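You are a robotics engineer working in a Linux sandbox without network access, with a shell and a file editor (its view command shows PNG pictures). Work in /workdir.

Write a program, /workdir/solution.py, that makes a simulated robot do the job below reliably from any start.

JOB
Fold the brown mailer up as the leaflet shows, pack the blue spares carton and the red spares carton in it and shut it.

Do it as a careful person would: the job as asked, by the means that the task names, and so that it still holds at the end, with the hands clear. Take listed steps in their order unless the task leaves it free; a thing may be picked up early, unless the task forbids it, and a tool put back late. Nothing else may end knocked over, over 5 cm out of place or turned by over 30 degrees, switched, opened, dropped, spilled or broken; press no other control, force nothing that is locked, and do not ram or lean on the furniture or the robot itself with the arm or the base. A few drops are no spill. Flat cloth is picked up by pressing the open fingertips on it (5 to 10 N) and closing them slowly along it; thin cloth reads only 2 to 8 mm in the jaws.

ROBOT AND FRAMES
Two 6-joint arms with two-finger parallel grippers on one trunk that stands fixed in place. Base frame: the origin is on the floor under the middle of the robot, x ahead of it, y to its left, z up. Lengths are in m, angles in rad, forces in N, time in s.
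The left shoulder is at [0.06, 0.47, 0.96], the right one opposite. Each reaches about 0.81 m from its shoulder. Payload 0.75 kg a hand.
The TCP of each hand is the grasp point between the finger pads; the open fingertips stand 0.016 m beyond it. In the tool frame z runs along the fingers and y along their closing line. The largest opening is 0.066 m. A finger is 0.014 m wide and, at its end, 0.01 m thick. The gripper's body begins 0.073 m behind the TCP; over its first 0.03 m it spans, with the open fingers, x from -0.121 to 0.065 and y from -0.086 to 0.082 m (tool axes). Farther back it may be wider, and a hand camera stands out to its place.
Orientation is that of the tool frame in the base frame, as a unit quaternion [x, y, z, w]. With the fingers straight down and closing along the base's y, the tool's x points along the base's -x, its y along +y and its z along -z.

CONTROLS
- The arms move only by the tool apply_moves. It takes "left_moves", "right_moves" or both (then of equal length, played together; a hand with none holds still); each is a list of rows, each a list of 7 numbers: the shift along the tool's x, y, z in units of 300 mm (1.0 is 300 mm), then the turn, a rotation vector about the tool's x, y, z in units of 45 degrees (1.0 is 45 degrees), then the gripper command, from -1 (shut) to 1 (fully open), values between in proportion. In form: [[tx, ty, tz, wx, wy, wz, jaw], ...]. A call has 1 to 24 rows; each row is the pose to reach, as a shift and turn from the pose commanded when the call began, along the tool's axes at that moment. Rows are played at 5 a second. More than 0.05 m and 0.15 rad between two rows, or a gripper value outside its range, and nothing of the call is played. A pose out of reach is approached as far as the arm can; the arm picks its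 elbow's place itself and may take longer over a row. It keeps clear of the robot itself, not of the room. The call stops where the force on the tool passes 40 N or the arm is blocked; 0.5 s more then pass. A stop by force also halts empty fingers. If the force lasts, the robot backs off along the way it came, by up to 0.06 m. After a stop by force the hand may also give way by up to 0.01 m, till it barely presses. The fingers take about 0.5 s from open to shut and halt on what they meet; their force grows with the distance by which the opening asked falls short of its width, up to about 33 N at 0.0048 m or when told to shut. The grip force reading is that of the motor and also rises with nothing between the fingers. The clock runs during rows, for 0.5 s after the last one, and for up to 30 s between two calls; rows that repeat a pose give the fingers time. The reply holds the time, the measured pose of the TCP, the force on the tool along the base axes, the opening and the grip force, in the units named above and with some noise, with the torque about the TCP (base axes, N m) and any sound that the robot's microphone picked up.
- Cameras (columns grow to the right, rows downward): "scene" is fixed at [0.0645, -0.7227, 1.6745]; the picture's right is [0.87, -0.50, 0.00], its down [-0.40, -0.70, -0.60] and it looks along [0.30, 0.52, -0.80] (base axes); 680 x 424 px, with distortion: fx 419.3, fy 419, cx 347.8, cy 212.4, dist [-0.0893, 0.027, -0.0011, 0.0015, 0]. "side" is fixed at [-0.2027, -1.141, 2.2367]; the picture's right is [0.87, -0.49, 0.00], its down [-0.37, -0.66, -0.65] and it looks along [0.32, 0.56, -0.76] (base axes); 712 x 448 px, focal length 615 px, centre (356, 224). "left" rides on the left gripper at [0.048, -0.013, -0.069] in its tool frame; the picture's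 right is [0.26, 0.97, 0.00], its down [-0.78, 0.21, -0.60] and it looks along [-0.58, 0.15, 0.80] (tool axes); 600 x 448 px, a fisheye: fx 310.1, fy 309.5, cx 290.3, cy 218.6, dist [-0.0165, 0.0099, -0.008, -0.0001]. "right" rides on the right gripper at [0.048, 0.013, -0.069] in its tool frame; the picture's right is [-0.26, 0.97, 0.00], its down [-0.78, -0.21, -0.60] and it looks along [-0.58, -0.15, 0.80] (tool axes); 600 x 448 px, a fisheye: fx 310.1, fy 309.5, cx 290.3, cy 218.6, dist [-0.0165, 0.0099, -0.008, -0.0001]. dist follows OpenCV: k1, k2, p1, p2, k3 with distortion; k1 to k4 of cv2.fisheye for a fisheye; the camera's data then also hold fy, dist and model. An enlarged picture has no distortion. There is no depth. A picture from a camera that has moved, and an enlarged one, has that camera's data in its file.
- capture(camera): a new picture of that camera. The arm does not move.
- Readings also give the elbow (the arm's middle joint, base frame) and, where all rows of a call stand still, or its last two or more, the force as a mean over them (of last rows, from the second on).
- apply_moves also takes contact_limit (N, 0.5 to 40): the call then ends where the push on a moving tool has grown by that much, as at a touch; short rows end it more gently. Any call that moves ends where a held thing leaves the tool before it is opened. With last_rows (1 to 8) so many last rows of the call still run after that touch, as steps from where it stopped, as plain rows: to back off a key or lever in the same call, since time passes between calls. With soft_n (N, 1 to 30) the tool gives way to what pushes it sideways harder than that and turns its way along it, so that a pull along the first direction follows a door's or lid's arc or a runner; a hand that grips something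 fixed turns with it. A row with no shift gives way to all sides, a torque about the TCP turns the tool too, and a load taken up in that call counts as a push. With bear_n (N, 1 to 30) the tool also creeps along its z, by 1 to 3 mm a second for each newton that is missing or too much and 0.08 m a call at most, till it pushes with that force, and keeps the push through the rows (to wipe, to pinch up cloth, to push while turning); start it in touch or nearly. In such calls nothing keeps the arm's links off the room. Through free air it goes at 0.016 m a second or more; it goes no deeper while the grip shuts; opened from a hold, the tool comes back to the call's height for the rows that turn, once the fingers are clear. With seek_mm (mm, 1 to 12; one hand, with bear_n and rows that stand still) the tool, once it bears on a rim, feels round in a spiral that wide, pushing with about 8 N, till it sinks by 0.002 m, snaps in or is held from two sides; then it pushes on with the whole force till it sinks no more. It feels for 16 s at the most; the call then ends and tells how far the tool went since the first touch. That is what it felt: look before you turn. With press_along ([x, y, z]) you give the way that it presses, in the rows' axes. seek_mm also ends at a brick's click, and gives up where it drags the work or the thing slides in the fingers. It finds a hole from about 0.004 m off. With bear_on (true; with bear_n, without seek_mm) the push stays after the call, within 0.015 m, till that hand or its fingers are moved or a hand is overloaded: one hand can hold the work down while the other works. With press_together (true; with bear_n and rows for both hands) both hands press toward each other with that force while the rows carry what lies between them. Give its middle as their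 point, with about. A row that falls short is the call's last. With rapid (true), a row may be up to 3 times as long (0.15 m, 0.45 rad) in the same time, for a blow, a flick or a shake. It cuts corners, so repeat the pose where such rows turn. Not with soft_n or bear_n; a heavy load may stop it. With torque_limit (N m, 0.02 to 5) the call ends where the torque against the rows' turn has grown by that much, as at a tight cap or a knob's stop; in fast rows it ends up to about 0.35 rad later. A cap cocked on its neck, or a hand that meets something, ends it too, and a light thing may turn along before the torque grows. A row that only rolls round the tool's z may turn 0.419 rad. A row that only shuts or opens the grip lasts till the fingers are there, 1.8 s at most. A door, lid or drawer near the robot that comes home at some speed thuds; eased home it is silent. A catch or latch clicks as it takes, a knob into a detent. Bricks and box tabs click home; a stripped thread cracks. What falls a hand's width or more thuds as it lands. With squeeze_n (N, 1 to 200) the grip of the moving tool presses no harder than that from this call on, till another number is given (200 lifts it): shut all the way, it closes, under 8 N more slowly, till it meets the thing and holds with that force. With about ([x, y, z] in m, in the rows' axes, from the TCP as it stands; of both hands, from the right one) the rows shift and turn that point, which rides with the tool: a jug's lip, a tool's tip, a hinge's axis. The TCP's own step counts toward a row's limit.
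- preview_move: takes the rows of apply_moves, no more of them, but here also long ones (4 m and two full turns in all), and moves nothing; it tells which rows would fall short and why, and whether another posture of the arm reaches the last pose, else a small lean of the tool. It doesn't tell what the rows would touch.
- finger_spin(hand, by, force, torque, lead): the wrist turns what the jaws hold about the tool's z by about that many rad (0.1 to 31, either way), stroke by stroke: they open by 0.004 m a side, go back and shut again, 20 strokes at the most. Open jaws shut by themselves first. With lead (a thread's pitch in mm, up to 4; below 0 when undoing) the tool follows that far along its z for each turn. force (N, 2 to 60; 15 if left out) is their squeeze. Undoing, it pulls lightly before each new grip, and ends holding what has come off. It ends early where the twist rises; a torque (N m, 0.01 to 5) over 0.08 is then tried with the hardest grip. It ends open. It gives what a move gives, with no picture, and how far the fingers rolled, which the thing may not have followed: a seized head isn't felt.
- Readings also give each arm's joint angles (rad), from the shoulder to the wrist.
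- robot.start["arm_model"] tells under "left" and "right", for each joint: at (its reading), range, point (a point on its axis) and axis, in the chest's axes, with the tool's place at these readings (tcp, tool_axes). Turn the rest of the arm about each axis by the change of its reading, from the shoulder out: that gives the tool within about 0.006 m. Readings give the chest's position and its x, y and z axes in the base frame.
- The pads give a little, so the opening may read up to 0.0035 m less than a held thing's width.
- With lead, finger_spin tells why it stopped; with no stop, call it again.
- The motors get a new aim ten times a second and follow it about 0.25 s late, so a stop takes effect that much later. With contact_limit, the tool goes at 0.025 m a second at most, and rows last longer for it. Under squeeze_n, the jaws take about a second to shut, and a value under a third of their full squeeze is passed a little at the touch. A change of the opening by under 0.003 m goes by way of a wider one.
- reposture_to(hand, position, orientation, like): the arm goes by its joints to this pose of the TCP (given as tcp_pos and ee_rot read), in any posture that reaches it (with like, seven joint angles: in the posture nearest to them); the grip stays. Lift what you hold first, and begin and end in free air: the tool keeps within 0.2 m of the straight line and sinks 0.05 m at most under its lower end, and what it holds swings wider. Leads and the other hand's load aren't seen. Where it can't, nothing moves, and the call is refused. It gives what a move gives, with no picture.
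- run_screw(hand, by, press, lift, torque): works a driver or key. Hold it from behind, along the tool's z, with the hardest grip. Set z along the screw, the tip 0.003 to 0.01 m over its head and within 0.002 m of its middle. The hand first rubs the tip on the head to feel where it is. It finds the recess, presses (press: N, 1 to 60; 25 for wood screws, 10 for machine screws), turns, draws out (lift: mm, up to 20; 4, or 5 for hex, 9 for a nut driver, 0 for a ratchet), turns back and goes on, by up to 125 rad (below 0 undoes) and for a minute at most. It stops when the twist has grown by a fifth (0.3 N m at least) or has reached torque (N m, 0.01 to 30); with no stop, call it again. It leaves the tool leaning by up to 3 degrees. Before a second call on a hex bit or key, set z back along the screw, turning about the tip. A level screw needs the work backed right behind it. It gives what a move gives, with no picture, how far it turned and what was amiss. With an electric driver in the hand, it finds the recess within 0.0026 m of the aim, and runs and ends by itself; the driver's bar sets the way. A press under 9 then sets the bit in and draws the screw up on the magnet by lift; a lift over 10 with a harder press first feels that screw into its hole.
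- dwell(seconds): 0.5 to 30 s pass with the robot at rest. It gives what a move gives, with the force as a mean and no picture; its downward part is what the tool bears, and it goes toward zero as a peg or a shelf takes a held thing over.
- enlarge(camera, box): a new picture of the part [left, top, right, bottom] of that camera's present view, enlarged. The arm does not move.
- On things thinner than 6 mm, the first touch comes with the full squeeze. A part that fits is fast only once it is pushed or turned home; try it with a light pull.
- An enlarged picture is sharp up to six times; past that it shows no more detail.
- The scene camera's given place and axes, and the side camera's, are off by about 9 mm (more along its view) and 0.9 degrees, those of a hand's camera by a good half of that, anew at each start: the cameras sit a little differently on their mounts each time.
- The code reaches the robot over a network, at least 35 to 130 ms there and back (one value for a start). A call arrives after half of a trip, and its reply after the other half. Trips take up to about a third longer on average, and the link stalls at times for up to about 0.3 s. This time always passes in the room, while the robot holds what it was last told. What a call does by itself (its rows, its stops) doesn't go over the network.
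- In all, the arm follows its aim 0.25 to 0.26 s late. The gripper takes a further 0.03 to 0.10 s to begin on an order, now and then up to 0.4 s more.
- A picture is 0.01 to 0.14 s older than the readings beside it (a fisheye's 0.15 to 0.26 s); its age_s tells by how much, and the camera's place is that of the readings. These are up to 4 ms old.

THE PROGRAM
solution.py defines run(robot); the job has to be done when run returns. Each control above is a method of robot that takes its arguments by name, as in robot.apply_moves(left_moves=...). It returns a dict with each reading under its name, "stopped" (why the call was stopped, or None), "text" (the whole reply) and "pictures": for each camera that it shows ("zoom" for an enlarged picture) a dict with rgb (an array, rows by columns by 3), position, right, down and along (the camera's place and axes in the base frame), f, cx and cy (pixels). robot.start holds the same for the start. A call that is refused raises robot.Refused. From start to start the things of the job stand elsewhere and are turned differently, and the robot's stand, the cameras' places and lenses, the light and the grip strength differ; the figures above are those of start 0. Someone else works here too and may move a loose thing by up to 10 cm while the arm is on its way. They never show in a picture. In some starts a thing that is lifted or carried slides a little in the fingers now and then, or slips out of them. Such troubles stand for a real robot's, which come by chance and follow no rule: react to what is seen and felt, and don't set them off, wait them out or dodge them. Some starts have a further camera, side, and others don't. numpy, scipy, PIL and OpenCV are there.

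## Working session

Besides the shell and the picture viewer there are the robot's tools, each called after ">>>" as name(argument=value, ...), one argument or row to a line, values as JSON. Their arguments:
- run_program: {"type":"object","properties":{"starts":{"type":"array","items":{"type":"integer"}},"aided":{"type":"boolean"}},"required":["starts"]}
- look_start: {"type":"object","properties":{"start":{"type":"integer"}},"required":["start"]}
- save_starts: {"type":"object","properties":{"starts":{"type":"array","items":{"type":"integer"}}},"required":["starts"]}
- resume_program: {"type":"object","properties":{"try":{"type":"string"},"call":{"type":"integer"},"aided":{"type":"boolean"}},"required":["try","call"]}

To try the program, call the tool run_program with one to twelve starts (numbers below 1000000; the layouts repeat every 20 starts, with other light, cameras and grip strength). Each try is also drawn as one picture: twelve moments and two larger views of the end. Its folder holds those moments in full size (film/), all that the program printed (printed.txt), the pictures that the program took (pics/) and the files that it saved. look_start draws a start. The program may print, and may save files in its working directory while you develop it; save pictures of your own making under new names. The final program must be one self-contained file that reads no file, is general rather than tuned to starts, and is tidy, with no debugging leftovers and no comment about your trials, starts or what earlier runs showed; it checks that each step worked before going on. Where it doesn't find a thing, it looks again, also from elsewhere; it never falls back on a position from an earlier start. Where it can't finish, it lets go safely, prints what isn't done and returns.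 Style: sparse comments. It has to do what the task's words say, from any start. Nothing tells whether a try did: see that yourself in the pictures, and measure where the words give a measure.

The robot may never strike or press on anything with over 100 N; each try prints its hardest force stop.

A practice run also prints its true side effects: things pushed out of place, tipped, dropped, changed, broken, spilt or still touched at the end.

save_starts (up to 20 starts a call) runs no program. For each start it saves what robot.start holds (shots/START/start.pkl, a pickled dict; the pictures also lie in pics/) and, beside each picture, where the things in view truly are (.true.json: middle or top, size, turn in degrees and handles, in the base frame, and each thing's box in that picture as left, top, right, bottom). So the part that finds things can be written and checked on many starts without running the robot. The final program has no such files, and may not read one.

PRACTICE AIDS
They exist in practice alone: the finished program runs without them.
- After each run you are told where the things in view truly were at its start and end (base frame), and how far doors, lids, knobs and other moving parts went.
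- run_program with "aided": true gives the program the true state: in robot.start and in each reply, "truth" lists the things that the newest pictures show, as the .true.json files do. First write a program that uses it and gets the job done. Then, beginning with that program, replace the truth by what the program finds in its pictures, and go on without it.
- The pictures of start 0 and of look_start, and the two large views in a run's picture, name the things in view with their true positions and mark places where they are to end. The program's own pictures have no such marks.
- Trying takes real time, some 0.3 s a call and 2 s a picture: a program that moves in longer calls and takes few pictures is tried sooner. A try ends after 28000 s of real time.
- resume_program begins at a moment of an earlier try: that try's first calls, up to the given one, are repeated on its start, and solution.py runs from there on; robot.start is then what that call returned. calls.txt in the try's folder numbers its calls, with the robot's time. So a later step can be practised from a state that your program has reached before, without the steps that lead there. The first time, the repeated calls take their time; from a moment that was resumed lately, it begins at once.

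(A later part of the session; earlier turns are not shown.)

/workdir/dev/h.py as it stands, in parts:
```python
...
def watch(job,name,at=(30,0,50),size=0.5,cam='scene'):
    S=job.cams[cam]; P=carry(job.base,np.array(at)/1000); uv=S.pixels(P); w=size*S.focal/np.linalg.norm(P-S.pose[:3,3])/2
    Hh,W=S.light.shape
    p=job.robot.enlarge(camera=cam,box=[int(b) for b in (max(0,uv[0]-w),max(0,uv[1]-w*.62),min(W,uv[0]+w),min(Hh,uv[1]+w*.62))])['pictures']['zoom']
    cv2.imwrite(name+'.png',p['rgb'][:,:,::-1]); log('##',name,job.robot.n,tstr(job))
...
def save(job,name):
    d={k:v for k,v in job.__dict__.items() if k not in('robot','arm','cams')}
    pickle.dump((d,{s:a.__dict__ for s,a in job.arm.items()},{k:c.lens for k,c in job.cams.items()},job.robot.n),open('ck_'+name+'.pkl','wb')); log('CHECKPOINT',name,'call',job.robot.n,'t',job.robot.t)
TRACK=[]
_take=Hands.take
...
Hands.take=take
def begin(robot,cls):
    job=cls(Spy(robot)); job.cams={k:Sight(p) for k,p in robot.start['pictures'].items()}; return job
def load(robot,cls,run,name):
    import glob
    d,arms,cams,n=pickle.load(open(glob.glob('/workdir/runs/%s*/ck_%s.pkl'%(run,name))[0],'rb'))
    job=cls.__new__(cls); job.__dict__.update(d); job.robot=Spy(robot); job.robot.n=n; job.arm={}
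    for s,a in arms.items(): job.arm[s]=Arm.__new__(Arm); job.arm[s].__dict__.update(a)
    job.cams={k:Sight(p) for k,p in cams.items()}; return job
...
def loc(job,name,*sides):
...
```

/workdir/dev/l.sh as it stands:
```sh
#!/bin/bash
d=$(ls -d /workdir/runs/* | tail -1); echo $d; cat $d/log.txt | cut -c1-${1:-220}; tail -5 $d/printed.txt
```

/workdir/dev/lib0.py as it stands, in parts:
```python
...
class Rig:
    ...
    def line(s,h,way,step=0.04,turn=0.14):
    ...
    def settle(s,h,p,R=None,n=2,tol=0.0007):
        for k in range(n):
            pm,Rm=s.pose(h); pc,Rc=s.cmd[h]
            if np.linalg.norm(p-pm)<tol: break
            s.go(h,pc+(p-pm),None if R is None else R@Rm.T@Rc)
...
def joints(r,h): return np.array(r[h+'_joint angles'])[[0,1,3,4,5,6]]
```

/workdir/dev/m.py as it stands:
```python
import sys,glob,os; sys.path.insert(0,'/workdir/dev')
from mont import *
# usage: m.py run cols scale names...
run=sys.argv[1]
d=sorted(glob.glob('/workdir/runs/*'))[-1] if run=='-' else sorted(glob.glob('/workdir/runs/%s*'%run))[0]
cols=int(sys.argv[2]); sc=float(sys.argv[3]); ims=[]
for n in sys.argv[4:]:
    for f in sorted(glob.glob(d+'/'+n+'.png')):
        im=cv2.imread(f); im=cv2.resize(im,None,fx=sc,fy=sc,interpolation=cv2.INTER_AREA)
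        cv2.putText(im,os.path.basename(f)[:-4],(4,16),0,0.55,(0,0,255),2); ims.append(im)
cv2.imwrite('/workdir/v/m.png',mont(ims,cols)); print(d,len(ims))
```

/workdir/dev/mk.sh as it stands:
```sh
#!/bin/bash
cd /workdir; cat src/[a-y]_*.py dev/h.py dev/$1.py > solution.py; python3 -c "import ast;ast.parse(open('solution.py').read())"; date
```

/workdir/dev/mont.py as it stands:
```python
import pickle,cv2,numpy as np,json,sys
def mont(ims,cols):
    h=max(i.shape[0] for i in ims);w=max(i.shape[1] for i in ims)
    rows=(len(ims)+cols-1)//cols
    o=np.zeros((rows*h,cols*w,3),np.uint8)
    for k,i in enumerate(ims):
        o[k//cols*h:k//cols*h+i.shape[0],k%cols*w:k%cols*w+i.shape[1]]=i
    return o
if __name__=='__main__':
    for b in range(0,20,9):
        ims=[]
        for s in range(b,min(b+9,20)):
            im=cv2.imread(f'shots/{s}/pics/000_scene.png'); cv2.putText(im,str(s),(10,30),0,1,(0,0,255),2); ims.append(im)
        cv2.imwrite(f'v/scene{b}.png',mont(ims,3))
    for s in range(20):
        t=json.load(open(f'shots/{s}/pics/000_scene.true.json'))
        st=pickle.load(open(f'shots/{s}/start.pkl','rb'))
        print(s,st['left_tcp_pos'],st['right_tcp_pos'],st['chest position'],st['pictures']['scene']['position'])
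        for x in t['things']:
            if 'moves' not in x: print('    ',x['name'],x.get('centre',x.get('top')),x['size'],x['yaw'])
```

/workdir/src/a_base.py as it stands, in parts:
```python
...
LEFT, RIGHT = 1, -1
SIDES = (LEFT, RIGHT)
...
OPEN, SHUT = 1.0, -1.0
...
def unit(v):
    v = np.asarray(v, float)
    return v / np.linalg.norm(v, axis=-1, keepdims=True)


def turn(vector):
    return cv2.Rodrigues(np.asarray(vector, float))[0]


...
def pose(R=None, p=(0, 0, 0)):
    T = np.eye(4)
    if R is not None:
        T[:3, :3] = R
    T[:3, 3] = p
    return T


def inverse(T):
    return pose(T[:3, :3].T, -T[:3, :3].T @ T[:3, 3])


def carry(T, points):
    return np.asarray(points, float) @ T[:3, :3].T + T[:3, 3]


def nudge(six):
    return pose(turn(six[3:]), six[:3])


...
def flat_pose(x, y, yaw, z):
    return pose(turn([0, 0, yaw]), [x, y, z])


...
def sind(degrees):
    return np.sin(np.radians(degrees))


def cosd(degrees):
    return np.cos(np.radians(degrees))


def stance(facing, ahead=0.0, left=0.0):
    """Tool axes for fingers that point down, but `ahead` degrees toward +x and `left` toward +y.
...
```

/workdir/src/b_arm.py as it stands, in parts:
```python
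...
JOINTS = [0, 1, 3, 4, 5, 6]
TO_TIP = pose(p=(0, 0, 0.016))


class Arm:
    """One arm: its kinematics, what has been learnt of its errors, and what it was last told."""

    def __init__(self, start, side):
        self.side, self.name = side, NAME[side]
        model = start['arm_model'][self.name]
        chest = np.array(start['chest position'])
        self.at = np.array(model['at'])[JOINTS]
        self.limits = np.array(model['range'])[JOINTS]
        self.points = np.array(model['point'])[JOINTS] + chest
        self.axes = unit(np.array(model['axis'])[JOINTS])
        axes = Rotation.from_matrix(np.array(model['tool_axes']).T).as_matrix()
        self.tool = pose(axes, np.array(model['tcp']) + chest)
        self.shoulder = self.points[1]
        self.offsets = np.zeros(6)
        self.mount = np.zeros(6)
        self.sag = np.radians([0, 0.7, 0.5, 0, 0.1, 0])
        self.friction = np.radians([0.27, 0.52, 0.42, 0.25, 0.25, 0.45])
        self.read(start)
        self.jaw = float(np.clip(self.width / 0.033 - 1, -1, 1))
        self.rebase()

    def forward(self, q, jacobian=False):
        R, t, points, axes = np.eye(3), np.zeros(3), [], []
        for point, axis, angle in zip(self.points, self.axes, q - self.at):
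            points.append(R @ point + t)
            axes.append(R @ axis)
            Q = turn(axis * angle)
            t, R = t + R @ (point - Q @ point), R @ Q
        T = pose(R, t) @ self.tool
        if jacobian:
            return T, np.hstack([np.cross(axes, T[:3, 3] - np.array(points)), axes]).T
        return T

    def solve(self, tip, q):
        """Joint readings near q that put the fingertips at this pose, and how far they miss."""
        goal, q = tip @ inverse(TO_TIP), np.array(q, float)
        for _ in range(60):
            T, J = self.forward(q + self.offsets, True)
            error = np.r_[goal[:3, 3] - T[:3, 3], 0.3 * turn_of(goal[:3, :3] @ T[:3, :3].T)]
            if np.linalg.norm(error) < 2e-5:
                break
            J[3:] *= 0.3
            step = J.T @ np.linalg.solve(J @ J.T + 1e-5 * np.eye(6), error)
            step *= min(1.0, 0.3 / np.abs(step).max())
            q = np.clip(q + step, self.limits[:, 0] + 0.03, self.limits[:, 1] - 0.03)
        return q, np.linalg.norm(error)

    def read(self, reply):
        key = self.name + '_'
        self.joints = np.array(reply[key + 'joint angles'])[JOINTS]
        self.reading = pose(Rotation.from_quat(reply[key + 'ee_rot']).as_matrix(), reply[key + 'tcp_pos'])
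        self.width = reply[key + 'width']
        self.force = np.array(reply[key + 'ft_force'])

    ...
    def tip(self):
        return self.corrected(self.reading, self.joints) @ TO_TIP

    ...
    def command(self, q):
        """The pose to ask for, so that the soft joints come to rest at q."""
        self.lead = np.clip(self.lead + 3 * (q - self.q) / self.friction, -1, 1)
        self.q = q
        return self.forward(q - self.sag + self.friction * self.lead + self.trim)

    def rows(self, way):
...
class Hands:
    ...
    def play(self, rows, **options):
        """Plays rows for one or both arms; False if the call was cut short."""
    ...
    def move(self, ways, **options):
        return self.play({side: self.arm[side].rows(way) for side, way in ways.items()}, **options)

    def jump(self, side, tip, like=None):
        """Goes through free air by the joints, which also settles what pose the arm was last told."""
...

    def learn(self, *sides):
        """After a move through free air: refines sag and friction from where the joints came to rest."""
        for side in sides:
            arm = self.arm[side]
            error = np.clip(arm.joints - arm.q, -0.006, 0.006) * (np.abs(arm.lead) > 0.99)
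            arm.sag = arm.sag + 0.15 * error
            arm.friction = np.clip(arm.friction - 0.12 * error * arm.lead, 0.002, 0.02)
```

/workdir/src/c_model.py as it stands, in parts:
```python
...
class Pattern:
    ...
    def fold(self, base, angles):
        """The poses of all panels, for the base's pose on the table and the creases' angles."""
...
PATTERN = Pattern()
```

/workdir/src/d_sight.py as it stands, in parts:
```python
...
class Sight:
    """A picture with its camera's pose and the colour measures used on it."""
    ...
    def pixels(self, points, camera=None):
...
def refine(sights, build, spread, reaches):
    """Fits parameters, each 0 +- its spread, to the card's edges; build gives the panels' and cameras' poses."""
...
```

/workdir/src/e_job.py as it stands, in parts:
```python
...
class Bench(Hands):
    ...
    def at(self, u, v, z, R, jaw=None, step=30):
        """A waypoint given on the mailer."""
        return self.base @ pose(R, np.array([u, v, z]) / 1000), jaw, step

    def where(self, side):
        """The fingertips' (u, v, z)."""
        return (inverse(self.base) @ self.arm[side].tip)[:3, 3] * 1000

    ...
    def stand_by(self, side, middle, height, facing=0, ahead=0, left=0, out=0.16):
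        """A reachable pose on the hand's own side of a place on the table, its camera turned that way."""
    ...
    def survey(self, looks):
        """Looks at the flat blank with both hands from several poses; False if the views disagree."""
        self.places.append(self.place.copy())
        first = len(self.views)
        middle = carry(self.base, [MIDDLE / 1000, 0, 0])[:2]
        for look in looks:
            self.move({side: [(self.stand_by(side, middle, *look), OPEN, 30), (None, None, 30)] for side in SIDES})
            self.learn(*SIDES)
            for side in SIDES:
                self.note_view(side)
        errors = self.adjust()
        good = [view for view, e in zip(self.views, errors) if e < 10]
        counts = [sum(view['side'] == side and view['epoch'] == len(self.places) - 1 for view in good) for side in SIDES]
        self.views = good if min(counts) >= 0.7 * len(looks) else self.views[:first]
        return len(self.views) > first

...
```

View /workdir/v/m.png

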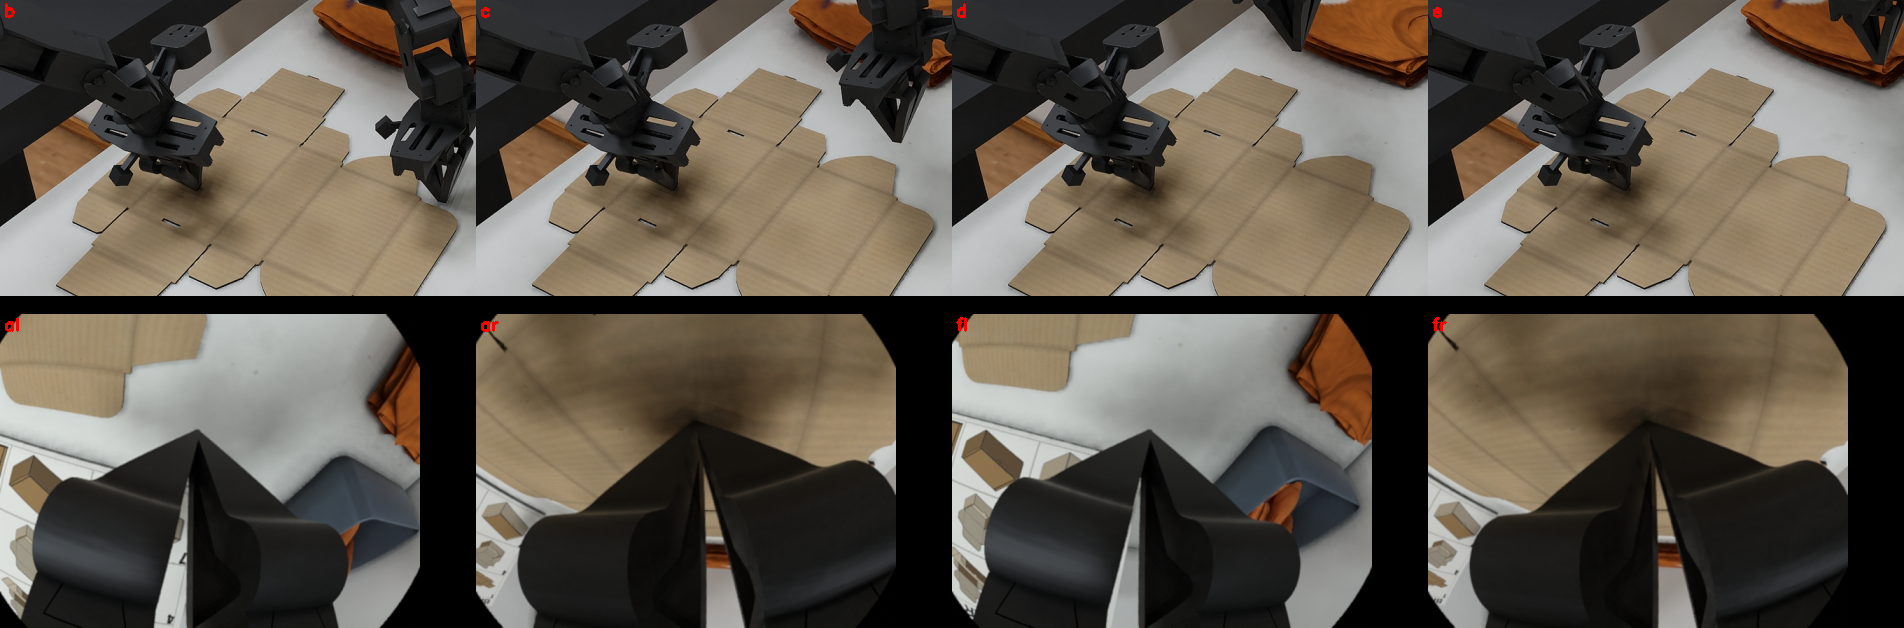

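```bash
cd /workdir; cat > dev/t8.py <<'E'
import pickle,glob,sys,numpy as np
np.set_printoptions(linewidth=200,suppress=True,precision=2)
for run in sys.argv[1:]:
    T=pickle.load(open(glob.glob('/workdir/runs/%s*/track.pkl'%run)[0],'rb'))
    for k in (0,1):
        last=None
        for row in T:
            side,q,lead,sag,fr,trim,jq,F=row[k]
            if last is not None and np.allclose(last,q): continue
            last=q; cmd=q-sag+fr*lead+trim
            print(side,np.degrees(q).round().astype(int),'lead',lead.round(1),'meas-cmd',np.degrees(jq-cmd),'err',np.degrees(jq-q))
E
python3 dev/t8.py 015 016
```

```text
1 [ 48  30 112   0  40  64] lead [ 1.   1.   0.9  1.  -1.   0.8] meas-cmd [-0.16 -0.55  0.43  0.07  0.56 -0.07] err [ 0.04 -0.77  0.23  0.4   0.55  0.03]
1 [ 37  32 109   0  42  18] lead [-1.   1.  -1.   0.5  1.  -1. ] meas-cmd [ 1.45 -0.43  0.75  0.51 -0.08  0.53] err [ 1.19 -0.64 -0.14  0.73  0.14  0.08]
1 [ 37  25 108   0  49  18] lead [-1.  -1.  -1.   0.5  1.  -0.9] meas-cmd [ 0.13  1.53  0.86  0.36 -0.05 -0.01] err [-0.13  0.31 -0.04  0.56  0.16 -0.44]
1 [ 39  32 110   0  41  32] lead [ 1.   1.   0.8  0.7 -1.   0.9] meas-cmd [-0.23 -0.9   0.12  0.16  1.4  -0.19] err [-0.04 -1.11 -0.12  0.42  1.39 -0.07]
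1 [ 47  30 112   0  40  64] lead [ 1.  -0.9  0.7  1.  -0.6  1. ] meas-cmd [-1.24  0.1   0.07 -0.85  0.1   0.19] err [-1.05 -1.07 -0.21 -0.52  0.13  0.34]
1 [ 47  23 112   0  47  64] lead [ 1.  -1.  -1.   0.9  1.   1. ] meas-cmd [ 0.07  1.53  0.94 -0.18 -0.27  0.18] err [ 0.27  0.3   0.04  0.12 -0.05  0.33]
1 [ 44  30 113   0  40  55] lead [-1.   1.   1.   0.9 -1.  -1. ] meas-cmd [ 0.03 -0.35  0.17 -0.2   0.67  0.33] err [-0.23 -0.57 -0.03  0.12  0.65 -0.11]
1 [ 39  28 116   0  39  36] lead [-1.  -1.   1.   0.8 -1.  -1. ] meas-cmd [ 1.18  0.73 -0.12  0.32 -0.24  0.46] err [ 0.92 -0.49 -0.3   0.59 -0.26  0.01]
1 [ 39  21 115   0  47  36] lead [-1.  -1.  -1.   0.7  1.  -0.9] meas-cmd [ 0.32  1.72  0.52 -0.05  0.04  0.25] err [ 0.06  0.5  -0.38  0.2   0.26 -0.17]
1 [ 37   0 111   0  72 -30] lead [-1.  -1.  -1.  -0.1  1.  -1. ] meas-cmd [ 0.44  1.3   1.09 -0.09 -0.11  0.32] err [ 0.19  0.08  0.19 -0.03  0.11 -0.13]
1 [ 41  18 109  -6  70 -53] lead [ 1.  1. -1. -1. -1. -1.] meas-cmd [-0.27  0.5   0.62  0.17 -0.12  0.46] err [-0.08  0.28 -0.33  0.   -0.15  0.05]
-1 [51 53 65  1 62 33] lead [-1.   1.   0.9  1.  -1.   1. ] meas-cmd [ 0.09 -0.32  0.22 -0.08  0.7  -0.28] err [-0.17 -0.58 -0.02  0.07  0.51 -0.01]
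-1 [61 50 70  1 59 78] lead [ 1.   0.5 -1.   1.   1.   1. ] meas-cmd [-0.63  0.2   0.77 -0.16  0.07 -0.29] err [-0.4  -0.37 -0.42 -0.01  0.33 -0.01]
-1 [61 45 70  1 65 78] lead [ 1.  -1.  -1.   0.9  1.   1. ] meas-cmd [-0.17  2.16  1.09 -0.09 -0.22 -0.12] err [ 0.06  0.68 -0.1   0.05  0.05  0.16]
-1 [57 51 69  1 60 62] lead [-1.   1.   0.8  0.9 -1.  -1. ] meas-cmd [-0.2  -0.74  0.62 -0.14  1.19  0.43] err [-0.46 -1.01  0.34 -0.    0.99  0.06]
-1 [51 54 63  1 63 33] lead [-1.   1.  -1.   0.5  1.  -1. ] meas-cmd [ 1.19 -0.54  0.95  0.4   0.22  0.36] err [ 0.93 -0.8  -0.23  0.47  0.49 -0.02]
-1 [51 49 62  0 68 33] lead [-1.  -1.  -1.   0.5  1.  -1. ] meas-cmd [-0.01  2.49  0.65  0.    0.03  0.17] err [-0.27  1.02 -0.54  0.07  0.3  -0.19]
-1 [53 54 63  1 63 41] lead [ 1.   1.   1.   0.6 -1.   1. ] meas-cmd [-0.13 -0.25  0.37 -0.03  0.43 -0.34] err [ 0.11 -0.51  0.14  0.07  0.23 -0.08]
-1 [58 53 66  1 62 60] lead [ 1.  -1.   1.   0.9 -1.   1. ] meas-cmd [-0.97  1.31 -0.45 -0.48  0.02 -0.36] err [-0.74 -0.16 -0.66 -0.35 -0.17 -0.08]
-1 [58 48 65  1 68 60] lead [ 1.  -1.  -1.   0.8  1.   1. ] meas-cmd [-0.29  2.2   0.94 -0.06 -0.36 -0.25] err [-0.05  0.73 -0.25  0.06 -0.09  0.03]
-1 [57 29 69  0 82 -4] lead [-1.  -1.  -1.  -0.1  1.  -1. ] meas-cmd [ 0.19  1.85  1.03  0.07 -0.18  0.2 ] err [-0.07  0.38 -0.16  0.05  0.09 -0.17]
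-1 [58 46 58 -1 90 26] lead [-1.  1. -1.  1.  1.  1.] meas-cmd [ 0.27  0.27  1.33 -0.15 -0.26 -0.34] err [ 0.03  0.    0.18  0.01 -0.02 -0.05]
1 [26 35 80 -8 57 31] lead [-1.  1. -1. -1. -1.  1.] meas-cmd [ 0.28  0.66  0.56  0.22  0.3  -0.28] err [-0.02  0.37 -0.3   0.05  0.29 -0.12]
1 [28 55 62 -8 56 34] lead [ 1.   1.   0.4 -1.  -1.   1. ] meas-cmd [-0.24 -0.41  1.22  0.32  0.49 -0.34] err [-0.03 -0.7   0.85  0.15  0.48 -0.18]
1 [29 57 58 -8 58 35] lead [ 1.  1. -1. -1.  1.  1.] meas-cmd [-1.25  0.06  0.84  0.04  0.86 -0.61] err [-1.03 -0.23 -0.02 -0.13  1.08 -0.45]
1 [31 44 64 -8 65 35] lead [ 1.  -1.   1.   0.6  1.   1. ] meas-cmd [-0.32  2.02  0.52  0.12 -0.53 -0.67] err [-0.11  0.77  0.35  0.34 -0.31 -0.51]
1 [38 25 83 -9 67 42] lead [ 1. -1.  1. -1. -1.  1.] meas-cmd [-0.15  2.05  0.17  0.25  0.   -0.06] err [ 0.06  0.79  0.    0.08 -0.    0.09]
1 [24 31 79 -7 62 28] lead [-1. -1.  1.  1. -1. -1.] meas-cmd [ 0.07  2.02  0.08 -0.35  0.11  0.37] err [-0.23  0.77 -0.09 -0.02  0.1  -0.05]
-1 [ 61  52  71   5  32 -36] lead [-1.   1.  -0.5  1.  -1.  -1. ] meas-cmd [ 0.15 -0.39  0.53  0.23  0.19 -0.16] err [-0.1  -0.66 -0.4   0.38 -0.01 -0.49]
```

```bash
cd /workdir; cat > dev/x3.py <<'E'
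def run(robot):
    j=begin(robot,Bench); rng=np.random.default_rng(int(robot.start['left_tcp_pos'][0]*1e4))
    for s in SIDES: j.jump(s,j.stand_by(s,np.array([0.42,0.05]),0.27,out=0.25))
    data=[]
    for k in range(40):
        ways={}
        for s in SIDES:
            a=j.arm[s]
            while True:
                if k%4 in(0,2):
                    p=np.array([rng.uniform(.26,.56),0.03+s*rng.uniform(.2,.28),rng.uniform(.84,.95)])
                    T=pose(stance(-s*40+rng.uniform(-60,60),rng.uniform(-20,25),-s*rng.uniform(-10,45)),p); step=30
                else:
                    T=pose(p=unit(rng.normal(size=3))*rng.choice([.008,.02]))@a.aim; step=4
                q,m=a.solve(T,a.q)
                if m<1e-3 and q[4]>0.35 and abs(q[3])<1.4 and q[2]>0.5 and T[2,3]>.83: break
            ways[s]=[(T,None,step)]
        j.move(ways)
        row=[(s,a.q.copy(),a.lead.copy(),a.q-a.sag+a.friction*a.lead,a.joints.copy()) for s,a in j.arm.items()]
        if k%4==0: j.move({s:[(None,None,30)] for s in SIDES}); row=[r+(j.arm[r[0]].joints.copy(),) for r in row]
        data+=row
    pickle.dump(data,open('data.pkl','wb'))
E
dev/mk.sh x3
```

```text
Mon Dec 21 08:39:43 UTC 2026
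```

>>> run_program(
  starts=[19,10],
  aided=true,
)

```text
start 19: the program ran to its end; ended at 99 s after 52 calls; force stops 0; side effects: none; picture: runs/017_start19/film.png
truly, at the start (base frame, m): brown mailer middle [0.351, 0.015, 0.741], turned -65.0 degrees; blue spares carton middle [0.625, -0.107, 0.748], turned 157.0 degrees; brown mailer inside top [0.354, 0.017, 0.743], turned -65.0 degrees; red spares carton middle [0.524, -0.144, 0.748], turned -38.0 degrees; brown mailer right inner wall middle [0.429, -0.154, 0.741], turned to -0.0 degrees (shut 90.0, open 0.0); brown mailer right wall top middle [0.416, -0.126, 0.741], turned to -0.0 degrees (shut 90.0, open 0.0); brown mailer right outer wall middle [0.402, -0.096, 0.741], turned to -0.0 degrees (shut 90.0, open 0.0); brown mailer right front ear middle [0.326, -0.12, 0.741], turned to -0.0 degrees (shut 90.0, open 0.0); fifth rib middle [0.459, -0.373, 0.762], turned 0.0 degrees; third rib middle [0.491, -0.369, 0.762], turned 0.0 degrees; brown mailer left outer wall middle [0.3, 0.126, 0.741], turned to -0.0 degrees (shut 90.0, open 0.0); brown mailer right back ear middle [0.47, -0.054, 0.741], turned to 0.0 degrees (shut 90.0, open 0.0); brown mailer left wall top middle [0.286, 0.156, 0.741], turned to -0.0 degrees (shut 90.0, open 0.0); brown mailer left back ear middle [0.376, 0.15, 0.741], turned to 0.0 degrees (shut 90.0, open 0.0); brown mailer left inner wall middle [0.273, 0.184, 0.741], turned to -0.0 degrees (shut 90.0, open 0.0); seventh rib middle [0.523, -0.377, 0.762], turned 0.0 degrees
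truly, at the end (base frame, m): brown mailer middle [0.351, 0.015, 0.741], turned -65.0 degrees; blue spares carton middle [0.625, -0.107, 0.748], turned 157.0 degrees; brown mailer inside top [0.354, 0.017, 0.743], turned -65.0 degrees; red spares carton middle [0.524, -0.144, 0.748], turned -38.0 degrees; brown mailer left lid wing middle [0.453, 0.175, 0.741], turned to 0.0 degrees (shut 90.0, open 0.0); brown mailer right inner wall middle [0.429, -0.154, 0.741], turned to -0.0 degrees (shut 90.0, open 0.0); brown mailer right wall top middle [0.416, -0.126, 0.741], turned to -0.0 degrees (shut 90.0, open 0.0); brown mailer right outer wall middle [0.402, -0.096, 0.741], turned to -0.0 degrees (shut 90.0, open 0.0); brown mailer right front ear middle [0.326, -0.12, 0.741], turned to -0.0 degrees (shut 90.0, open 0.0); brown mailer left back ear middle [0.376, 0.15, 0.741], turned to 0.0 degrees (shut 90.0, open 0.0); brown mailer tuck flap middle [0.564, 0.113, 0.741], turned to -0.0 degrees (shut 90.0, open 0.0); brown mailer right back ear middle [0.47, -0.054, 0.741], turned to 0.0 degrees (shut 90.0, open 0.0); brown mailer lid middle [0.496, 0.082, 0.741], turned to -0.0 degrees (shut 90.0, open 0.0); brown mailer back wall middle [0.424, 0.049, 0.741], turned to -0.0 degrees (shut 90.0, open 0.0); fifth rib middle [0.459, -0.373, 0.762], turned 0.0 degrees; brown mailer front wall middle [0.278, -0.019, 0.741], turned to 0.0 degrees (shut 90.0, open 0.0)
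truly, parts that move: brown mailer right inner wall turns from 90 (shut) to 0 (open) degrees: -0 at the start, -0 to -0 on the way, -0 at the end; brown mailer right wall top turns from 90 (shut) to 0 (open) degrees: -0 at the start, -0 to -0 on the way, -0 at the end; brown mailer right outer wall turns from 90 (shut) to 0 (open) degrees: -0 at the start, -0 to -0 on the way, -0 at the end; brown mailer right front ear turns from 90 (shut) to 0 (open) degrees: -0 at the start, -0 to -0 on the way, -0 at the end; brown mailer left outer wall turns from 90 (shut) to 0 (open) degrees: -0 at the start, -0 to -0 on the way, -0 at the end; brown mailer right back ear turns from 90 (shut) to 0 (open) degrees: 0 at the start, 0 to 0 on the way, 0 at the end; brown mailer left wall top turns from 90 (shut) to 0 (open) degrees: -0 at the start, -0 to -0 on the way, -0 at the end; brown mailer left back ear turns from 90 (shut) to 0 (open) degrees: 0 at the start, 0 to 0 on the way, 0 at the end

start 10: the program ran to its end; ended at 96 s after 52 calls; force stops 0; side effects: none; picture: runs/017_start10/film.png
truly, at the start (base frame, m): brown mailer middle [0.32, -0.004, 0.741], turned -104.0 degrees; blue spares carton middle [0.668, -0.161, 0.748], turned 6.0 degrees; brown mailer inside top [0.324, -0.005, 0.743], turned -104.0 degrees; red spares carton middle [0.494, -0.201, 0.748], turned 148.0 degrees; brown mailer left front ear middle [0.27, 0.124, 0.741], turned to -0.0 degrees (shut 90.0, open 0.0); brown mailer front wall middle [0.242, 0.015, 0.741], turned to 0.0 degrees (shut 90.0, open 0.0); brown mailer left outer wall middle [0.349, 0.115, 0.741], turned to -0.0 degrees (shut 90.0, open 0.0); brown mailer right inner wall middle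 [0.275, -0.185, 0.741], turned to -0.0 degrees (shut 90.0, open 0.0); brown mailer right back ear middle [0.369, -0.132, 0.741], turned to 0.0 degrees (shut 90.0, open 0.0); brown mailer right wall top middle [0.282, -0.154, 0.741], turned to -0.0 degrees (shut 90.0, open 0.0); brown mailer left wall top middle [0.357, 0.146, 0.741], turned to -0.0 degrees (shut 90.0, open 0.0); brown mailer right outer wall middle [0.29, -0.123, 0.741], turned to -0.0 degrees (shut 90.0, open 0.0); brown mailer right lid wing middle [0.45, -0.143, 0.741], turned to 0.0 degrees (shut 90.0, open 0.0); brown mailer left inner wall middle [0.365, 0.177, 0.741], turned to -0.0 degrees (shut 90.0, open 0.0); brown mailer left back ear middle [0.424, 0.086, 0.741], turned to 0.0 degrees (shut 90.0, open 0.0); brown mailer back wall middle [0.398, -0.024, 0.741], turned to -0.0 degrees (shut 90.0, open 0.0)
truly, at the end (base frame, m): brown mailer middle [0.32, -0.004, 0.741], turned -104.0 degrees; blue spares carton middle [0.668, -0.161, 0.748], turned 6.0 degrees; brown mailer inside top [0.324, -0.005, 0.743], turned -104.0 degrees; red spares carton middle [0.494, -0.201, 0.748], turned 148.0 degrees; brown mailer left inner wall middle [0.365, 0.177, 0.741], turned to -0.0 degrees (shut 90.0, open 0.0); brown mailer right lid wing middle [0.45, -0.143, 0.741], turned to 0.0 degrees (shut 90.0, open 0.0); third rib middle [0.491, -0.369, 0.762], turned 0.0 degrees; fifth rib middle [0.459, -0.373, 0.762], turned 0.0 degrees; seventh rib middle [0.523, -0.377, 0.762], turned 0.0 degrees; first rib middle [0.555, -0.365, 0.762], turned 0.0 degrees; brown mailer left wall top middle [0.357, 0.146, 0.741], turned to -0.0 degrees (shut 90.0, open 0.0); fourth rib middle [0.587, -0.371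, 0.762], turned 0.0 degrees; rib holder middle [0.555, -0.38, 0.749], turned 0.0 degrees; brown mailer left back ear middle [0.424, 0.086, 0.741], turned to 0.0 degrees (shut 90.0, open 0.0); brown mailer left outer wall middle [0.349, 0.115, 0.741], turned to -0.0 degrees (shut 90.0, open 0.0); brown mailer right back ear middle [0.369, -0.132, 0.741], turned to 0.0 degrees (shut 90.0, open 0.0)
truly, parts that move: brown mailer left front ear turns from 90 (shut) to 0 (open) degrees: -0 at the start, -0 to -0 on the way, -0 at the end; brown mailer front wall turns from 90 (shut) to 0 (open) degrees: 0 at the start, 0 to 0 on the way, 0 at the end; brown mailer left outer wall turns from 90 (shut) to 0 (open) degrees: -0 at the start, -0 to -0 on the way, -0 at the end; brown mailer right inner wall turns from 90 (shut) to 0 (open) degrees: -0 at the start, -0 to -0 on the way, -0 at the end; brown mailer right back ear turns from 90 (shut) to 0 (open) degrees: 0 at the start, 0 to 0 on the way, 0 at the end; brown mailer right wall top turns from 90 (shut) to 0 (open) degrees: -0 at the start, -0 to -0 on the way, -0 at the end; brown mailer left wall top turns from 90 (shut) to 0 (open) degrees: -0 at the start, -0 to -0 on the way, -0 at the end; brown mailer right outer wall turns from 90 (shut) to 0 (open) degrees: -0 at the start, -0 to -0 on the way, -0 at the end
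```

```bash
cd /workdir; ls runs | tail -2; cat runs/017*/log.txt | cut -c1-200 | head; cat > dev/t9.py <<'E'
import pickle,glob,sys
for f in 'a_base b_arm'.split(): exec(open('/workdir/src/%s.py'%f).read())
np.set_printoptions(linewidth=200,suppress=True,precision=2)
st=pickle.load(open('/workdir/shots/19/start.pkl','rb')); A={s:Arm(st,s) for s in SIDES}
def grav(a,q):
    R, t, points, axes = np.eye(3), np.zeros(3), [], []
    for point, axis, angle in zip(a.points, a.axes, q - a.at):
        points.append(R @ point + t); axes.append(R @ axis); Q = turn(axis * angle); t, R = t + R @ (point - Q @ point), R @ Q
    T=pose(R,t)@a.tool
    com=[(2,(points[1]+points[2])/2,.8),(3,(points[2]+points[4])/2,.85),(6,carry(T,[-.01,0,-.11]),.9)]
    return np.array([sum(m*9.8*-np.cross(axes[k],c-points[k])[2] for n,c,m in com if k<n) for k in range(6)])
for f in sorted(glob.glob('/workdir/runs/01[78]*/data.pkl')):
    D=pickle.load(open(f,'rb'))
    print(f,'creep',np.degrees(np.array([(d[5]-d[4])*np.sign(d[2]) for d in D if len(d)>5])).mean(0))
    for s in SIDES:
        d=[x for x in D if x[0]==s]; G=np.array([grav(A[s],x[1]) for x in d]); L=np.array([x[2] for x in d]); E=np.degrees(np.array([x[4]-x[3] for x in d]))
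        for k in range(6):
            ok=np.abs(L[:,k])>.99; X=np.column_stack([G[:,k],-L[:,k],-L[:,k]*np.abs(G[:,k])])[ok]
            c=np.linalg.solve(X.T@X+1e-3*np.eye(3),X.T@E[ok,k]); print(s,k,c.round(3).tolist(),'rms %.2f'%(X@c-E[ok,k]).std(),ok.sum(),'G',G[:,k].min().round(2),G[:,k].max().round(2))
E
python3 dev/t9.py
```

```text
017_start10
017_start19
/workdir/runs/017_start10/data.pkl creep [0.01 0.05 0.05 0.07 0.05 0.09]
1 0 [0.0, 0.221, 0.0] rms 0.15 37 G 0.0 0.0
1 1 [0.146, 0.043, 0.098] rms 0.17 39 G 2.84 8.64
1 2 [0.165, -0.676, 0.33] rms 0.23 37 G 2.97 3.85
1 3 [0.823, 0.207, -0.365] rms 0.20 32 G -0.47 0.15
1 4 [-0.181, 0.111, 0.543] rms 0.20 39 G -0.3 0.38
1 5 [1.562, 0.377, -0.871] rms 0.28 39 G -0.02 0.06
-1 0 [0.0, 0.349, 0.0] rms 0.09 38 G 0.0 0.0
-1 1 [0.147, 0.104, 0.083] rms 0.14 39 G 3.79 9.37
-1 2 [0.145, -0.243, 0.177] rms 0.20 40 G 3.26 3.99
-1 3 [0.844, 0.173, 0.129] rms 0.16 39 G -0.34 0.12
-1 4 [0.101, 0.059, 0.227] rms 0.23 40 G -0.21 0.44
-1 5 [-1.499, 0.423, -1.201] rms 0.21 37 G -0.02 0.04
/workdir/runs/017_start19/data.pkl creep [0.01 0.03 0.07 0.07 0.06 0.05]
1 0 [0.0, 0.256, 0.0] rms 0.11 35 G 0.0 0.0
1 1 [0.155, 0.167, 0.078] rms 0.13 38 G 2.76 8.84
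1 2 [0.133, 0.11, 0.094] rms 0.17 39 G 2.74 4.1
1 3 [0.674, 0.249, 0.107] rms 0.20 35 G -0.45 0.26
1 4 [0.359, 0.089, -0.171] rms 0.21 36 G -0.23 0.41
1 5 [1.658, 0.298, 4.748] rms 0.30 37 G -0.04 0.04
-1 0 [0.0, 0.272, 0.0] rms 0.10 39 G 0.0 0.0
-1 1 [0.149, 0.147, 0.081] rms 0.17 37 G 3.63 9.3
-1 2 [0.147, 1.015, -0.136] rms 0.30 40 G 3.14 3.95
-1 3 [0.726, 0.245, -0.22] rms 0.20 38 G -0.55 0.25
-1 4 [0.418, 0.174, 0.001] rms 0.22 39 G -0.14 0.36
-1 5 [1.286, 0.448, -3.203] rms 0.27 38 G -0.03 0.06
```

```bash
cd /workdir
python3 - <<'E'
p='/workdir/src/b_arm.py'; s=open(p).read()
s=s.replace("""TO_TIP = pose(p=(0, 0, 0.016))
""","""TO_TIP = pose(p=(0, 0, 0.016))
# A joint at rest lies off its command by a sag and by friction, both growing with the weight it bears.
SAG = np.radians([0, 0.149, 0.147, 0.77, 0.3, 0])
FRICTION = np.radians([0.27, 0.12, 0.10, 0.21, 0.12, 0.38])
LOAD_FRICTION = np.radians([0, 0.084, 0.095, 0, 0, 0])
""")
s=s.replace("""        self.sag = np.radians([0, 0.7, 0.5, 0, 0.1, 0])
        self.friction = np.radians([0.27, 0.52, 0.42, 0.25, 0.25, 0.45])
""","")
a=s.index("    def forward("); b=s.index("    def solve(")
s=s[:a]+'''    def chain(self, q):
        """The tool's pose, and a point on each joint's axis with that axis."""
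        R, t, points, axes = np.eye(3), np.zeros(3), [], []
        for point, axis, angle in zip(self.points, self.axes, q - self.at):
            points.append(R @ point + t)
            axes.append(R @ axis)
            Q = turn(axis * angle)
            t, R = t + R @ (point - Q @ point), R @ Q
        return pose(R, t) @ self.tool, np.array(points), np.array(axes)

    def forward(self, q):
        return self.chain(q)[0]

    def load(self, q):
        """The torque that the arm's own weight puts on each joint."""
        T, points, axes = self.chain(q)
        masses = [(2, (points[1] + points[2]) / 2, 0.8), (3, (points[2] + points[4]) / 2, 0.85),
                  (6, carry(T, [-0.01, 0, -0.11]), 0.9)]
        return sum(-9.8 * mass * np.cross(axes, middle - points)[:, 2] * (np.arange(6) < count)
                   for count, middle, mass in masses)

'''+s[b:]
s=s.replace("""            T, J = self.forward(q + self.offsets, True)
""","""            T, points, axes = self.chain(q + self.offsets)
""").replace("""            J[3:] *= 0.3
""","""            J = np.hstack([np.cross(axes, T[:3, 3] - points), 0.3 * axes]).T
""")
s=s.replace("""        self.lead = np.clip(self.lead + 3 * (q - self.q) / self.friction, -1, 1)
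        self.q = q
        return self.forward(q - self.sag + self.friction * self.lead + self.trim)
""","""        load = self.load(q)
        friction = FRICTION + LOAD_FRICTION * np.abs(load)
        self.lead = np.clip(self.lead + 4 * (q - self.q) / friction, -1, 1)
        self.trim = self.trim * np.exp(-np.abs(q - self.q) / 0.05)
        self.q = q
        return self.forward(q - SAG * load + friction * self.lead + self.trim)
""")
a=s.index("    def learn(")
s=s[:a]+'''    def settle(self, *sides, within=1.0, tries=3):
        """Nudges the joints of hands in free air until their fingertips are within so many mm of their aim."""
        for _ in range(tries):
            rows = {}
            for side in sides:
                arm = self.arm[side]
                if np.linalg.norm((arm.tip - arm.aim)[:3, 3]) * 1000 > within:
                    error = np.clip(arm.q - arm.joints, -0.01, 0.01)
                    off = np.abs(error) > 0.0012
                    arm.trim = arm.trim + error * off * np.where(error * arm.lead > 0, 1.0, 0.3)
                    arm.lead = np.where(off, np.sign(error), arm.lead)
                    rows[side] = [(arm.command(arm.q), arm.jaw)]
            if not rows:
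                return
            self.play(rows)


'''
open(p,'w').write(s)
p='/workdir/src/e_job.py'; s=open(p).read()
s=s.replace("            self.learn(*SIDES)\n","")
open(p,'w').write(s)
p='/workdir/dev/h.py'; s=open(p).read()
a=s.index("TRACK=[]"); b=s.index("def begin(")
s=s[:a]+s[b:]
open(p,'w').write(s)
E
cat > dev/x2.py <<'E'
def run(robot):
    j=load(robot,Bench,'015','flat')
    Rh=stance(90,12,22); Rl=stance(-90,13,-3)
    j.move({RIGHT:[j.at(-5,-10,70,Rh,SHUT),j.at(-5,-10,16,Rh,step=15),j.at(-5,-10,-2,Rh,step=4)],LEFT:[j.at(180,150,110,stance(-90,5,0),OPEN)]}); st(j,RIGHT)
    loc(j,'a',LEFT)
    j.move({LEFT:[j.at(274,45,40,Rl,SHUT),j.at(274,45,8,Rl,step=10)]}); st(j,LEFT)
    for k in range(3): j.settle(LEFT,tries=1); st(j,LEFT,'settle')
    j.move({LEFT:[j.at(274,45,0,Rl,step=2)]}); st(j,LEFT); z=j.where(LEFT)[2]
    j.move({LEFT:[j.at(264,45,z-.3,Rl,step=2)]}); st(j,LEFT); watch(j,'b')
    def A(t,r,step=30): return j.at(51.5+9+r*cosd(t),45,z+r*sind(t),stance(-90,max(13-t/3,-10),-3),step=step)
    j.move({LEFT:[A(3,204,2)]+[A(t,204) for t in range(6,16,3)]}); st(j,LEFT); watch(j,'c')
    j.move({LEFT:[A(t,204) for t in range(18,40,3)]}); st(j,LEFT); watch(j,'d')
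    j.move({LEFT:[A(t,203) for t in range(42,70,3)]}); st(j,LEFT); watch(j,'e')
    j.move({LEFT:[A(t,203) for t in range(66,39,-3)]+[A(36,230,8),j.at(230,120,170,stance(-90,5,0),OPEN)]}); watch(j,'f'); loc(j,'g',LEFT)
    save(j,'lift')
E
dev/mk.sh x2
```

```text
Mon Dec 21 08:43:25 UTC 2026
```

>>> resume_program(
  try="015_start19",
  call=55,
  aided=true,
)

```text
start 19: the program crashed; ended at 96 s after 2 calls; force stops 0; side effects: mailer is still touched; picture: runs/018_start19/film.png
truly, at the start (base frame, m): brown mailer middle [0.351, 0.015, 0.741], turned -65.0 degrees; blue spares carton middle [0.625, -0.107, 0.748], turned 157.0 degrees; brown mailer inside top [0.354, 0.017, 0.743], turned -65.0 degrees; red spares carton middle [0.524, -0.144, 0.748], turned -38.0 degrees; brown mailer right inner wall middle [0.429, -0.154, 0.741], turned to -0.0 degrees (shut 90.0, open 0.0); brown mailer right wall top middle [0.416, -0.126, 0.741], turned to -0.0 degrees (shut 90.0, open 0.0); brown mailer right outer wall middle [0.402, -0.096, 0.741], turned to -0.0 degrees (shut 90.0, open 0.0); brown mailer right front ear middle [0.326, -0.12, 0.741], turned to -0.0 degrees (shut 90.0, open 0.0); fifth rib middle [0.459, -0.373, 0.762], turned 0.0 degrees; third rib middle [0.491, -0.369, 0.762], turned 0.0 degrees; brown mailer left outer wall middle [0.3, 0.126, 0.741], turned to -0.0 degrees (shut 90.0, open 0.0); brown mailer right back ear middle [0.47, -0.054, 0.741], turned to 0.0 degrees (shut 90.0, open 0.0); brown mailer left wall top middle [0.286, 0.156, 0.741], turned to -0.0 degrees (shut 90.0, open 0.0); brown mailer left back ear middle [0.376, 0.15, 0.741], turned to 0.0 degrees (shut 90.0, open 0.0); brown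 mailer left inner wall middle [0.273, 0.184, 0.741], turned to -0.0 degrees (shut 90.0, open 0.0); seventh rib middle [0.523, -0.377, 0.762], turned 0.0 degrees
truly, at the end (base frame, m): brown mailer middle [0.357, 0.102, 0.741], turned -85.0 degrees; blue spares carton middle [0.625, -0.107, 0.748], turned 157.0 degrees; brown mailer inside top [0.361, 0.102, 0.743], turned -85.0 degrees; red spares carton middle [0.524, -0.144, 0.748], turned -38.0 degrees; brown mailer front wall middle [0.277, 0.095, 0.742], turned to 0.1 degrees (shut 90.0, open 0.0); brown mailer back wall middle [0.437, 0.109, 0.741], turned to 0.0 degrees (shut 90.0, open 0.0); brown mailer right outer wall middle [0.368, -0.02, 0.741], turned to 0.0 degrees (shut 90.0, open 0.0); brown mailer right front ear middle [0.288, -0.017, 0.742], turned to 0.1 degrees (shut 90.0, open 0.0); brown mailer right back ear middle [0.446, -0.003, 0.742], turned to 0.1 degrees (shut 90.0, open 0.0); brown mailer left lid wing middle [0.507, 0.219, 0.741], turned to 0.1 degrees (shut 90.0, open 0.0); brown mailer left outer wall middle [0.346, 0.224, 0.741], turned to 0.0 degrees (shut 90.0, open 0.0); brown mailer right wall top middle [0.371, -0.052, 0.742], turned to 0.9 degrees (shut 90.0, open 0.0); brown mailer left front ear middle [0.268, 0.207, 0.742], turned to 0.1 degrees (shut 90.0, open 0.0); brown mailer left back ear middle [0.426, 0.221, 0.741], turned to 0.1 degrees (shut 90.0, open 0.0); brown mailer lid middle [0.516, 0.116, 0.741], turned to 0.0 degrees (shut 90.0, open 0.0); brown mailer left wall top middle [0.343, 0.256, 0.741], turned to 0.5 degrees (shut 90.0, open 0.0)
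truly, parts that move: brown mailer right inner wall turns from 90 (shut) to 0 (open) degrees: -0 at the start, -0 to -0 on the way, 0 at the end; brown mailer right wall top turns from 90 (shut) to 0 (open) degrees: -0 at the start, -0 to 0.9 on the way, 0.9 at the end; brown mailer right outer wall turns from 90 (shut) to 0 (open) degrees: -0 at the start, -0 to -0 on the way, 0 at the end; brown mailer right front ear turns from 90 (shut) to 0 (open) degrees: -0 at the start, -0 to 0.1 on the way, 0.1 at the end; brown mailer left outer wall turns from 90 (shut) to 0 (open) degrees: -0 at the start, -0 to -0 on the way, 0 at the end; brown mailer right back ear turns from 90 (shut) to 0 (open) degrees: 0 at the start, 0 to 0.1 on the way, 0.1 at the end; brown mailer left wall top turns from 90 (shut) to 0 (open) degrees: -0 at the start, -0 to 0.5 on the way, 0.5 at the end; brown mailer left back ear turns from 90 (shut) to 0 (open) degrees: 0 at the start, 0 to 0.1 on the way, 0.1 at the end
Traceback (most recent call last):
  File "solution.py", line 733, in run
    j.move({LEFT:[j.at(274,45,40,Rl,SHUT),j.at(274,45,8,Rl,step=10)]}); st(j,LEFT)
    ~~~~~~^^^^^^^^^^^^^^^^^^^^^^^^^^^^^^^^^^^^^^^^^^^^^^^^^^^^^^^^^^^^
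  File "solution.py", line 232, in move
    return self.play({side: self.arm[side].rows(way) for side, way in ways.items()}, **options)
                            ~~~~~~~~~~~~~~~~~~~^^^^^
  File "solution.py", line 193, in rows
    raise Failed('a pose is out of reach of the %s arm' % self.name)
<run_path>.Failed: a pose is out of reach of the left arm
```

```bash
cd /workdir; dev/l.sh 300; python3 dev/m.py - 4 0.7 '[b-f]' '[ag][lr]'
```

```text
/workdir/runs/018_start19
    r tip [-2.0, -6.5, 6.8] err [3.0, 3.5, 8.8] F [-6.7, -10.3, 10.1] w 0.4 q [61, 54, 65, 4, 35, -34]
## a 57 moved [3.4, 2.1, -0.5] [(230, 249)]   | box err -4 4 0.5 tilt 0
    return self.play({side: self.arm[side].rows(way) for side, way in ways.items()}, **options)
                            ~~~~~~~~~~~~~~~~~~~^^^^^
  File "solution.py", line 193, in rows
    raise Failed('a pose is out of reach of the %s arm' % self.name)
<run_path>.Failed: a pose is out of reach of the left arm
/workdir/runs/018_start19 1
```

View /workdir/v/m.png

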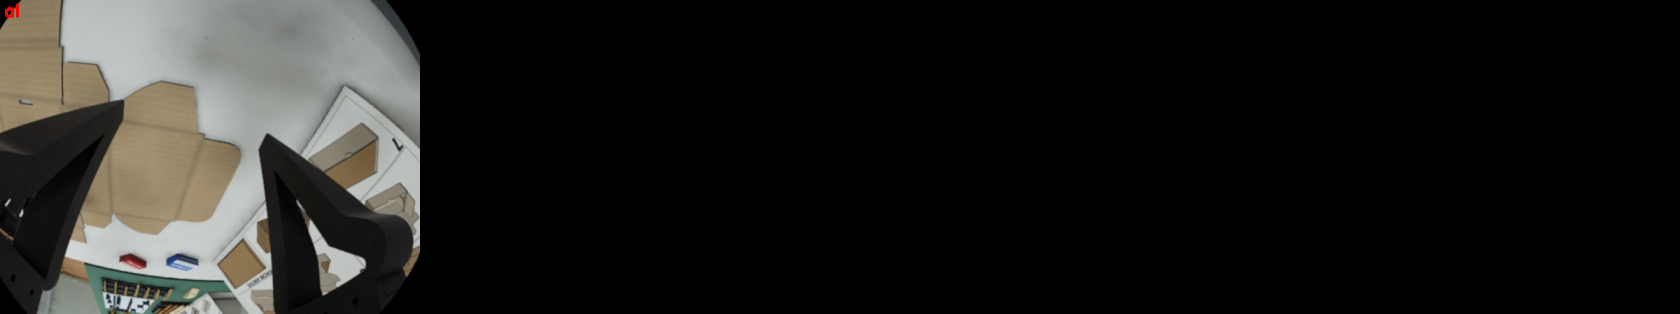

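```bash
cd /workdir; cat > dev/grip.py <<'E'
# boxes in tool frame (mm, TCP origin): x0,x1,y0,y1,z0,z1
BODY={'rail':(-32,32,-86,86,-100,-73),'mid':(-36,36,-35,35,-125,-73),'bigcam':(-121,-68,-24,24,-135,-88),'arm':(-70,-30,-14,14,-130,-100),'smallcam':(38,65,-22,22,-92,-66),'wrist':(-22,22,-28,28,-215,-125)}
def fingers(w):
    out={}
    for s in(1,-1):
        for k,(z0,z1,hx,t) in enumerate([(0,16,7,10),(-20,0,11,14),(-42,-20,17,21),(-73,-42,25,28)]):
            y=sorted([s*w/2,s*(w/2+t)]); out['f%d%d'%(s,k)]=(-hx,hx,*y,z0,z1)
    return out
E
cat > dev/t10.py <<'E'
import glob,pickle
for f in 'a_base b_arm c_model d_sight'.split(): exec(open('/workdir/src/%s.py'%f).read())
exec(open('/workdir/dev/grip.py').read())
st=pickle.load(open('/workdir/shots/19/start.pkl','rb')); a=Arm(st,RIGHT); a.offsets=np.radians([-0.15,-0.13,-0.23,-0.47,0.34,-2.02])
S=Sight(st['pictures']['scene']); pl=np.array([.355,.014,np.radians(24.3)])
six,_=refine([S],lambda x:(PATTERN.fold(flat_pose(*pl,.7408),{}),[S.pose@nudge(x)]),[.008]*3+[.015]*3,(12,8,5,3,3)); C=S.pose@nudge(six)@inverse(S.pose)
ims=[]
for i in range(3):
    p,r,_=pickle.load(open(f'/workdir/runs/012_start19/g{i}.pkl','rb')); a.read(r); Z=Sight(p); Z.pose=C@Z.pose
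    im=np.clip((p['rgb'][:,:,::-1]/255.)**.55*255,0,255).astype(np.uint8).copy(); T=a.tip@inverse(TO_TIP)
    for n,b in {**BODY,**fingers(a.width*1000)}.items():
        c=np.array([[x,y,z] for x in b[:2] for y in b[2:4] for z in b[4:]])/1000; uv=Z.pixels(carry(T,c)).round().astype(int)
        for m in range(8):
            for k in(1,2,4):
                if not m&k: cv2.line(im,tuple(uv[m].tolist()),tuple(uv[m|k].tolist()),(0,0,255) if n[0]=='f' else (0,255,0),1)
    ims.append(cv2.resize(im[40:400,160:540],None,fx=1.7,fy=1.7))
cv2.imwrite('/workdir/v/m.png',np.hstack(ims))
E
python3 dev/t10.py
```

```text
(no output)
```

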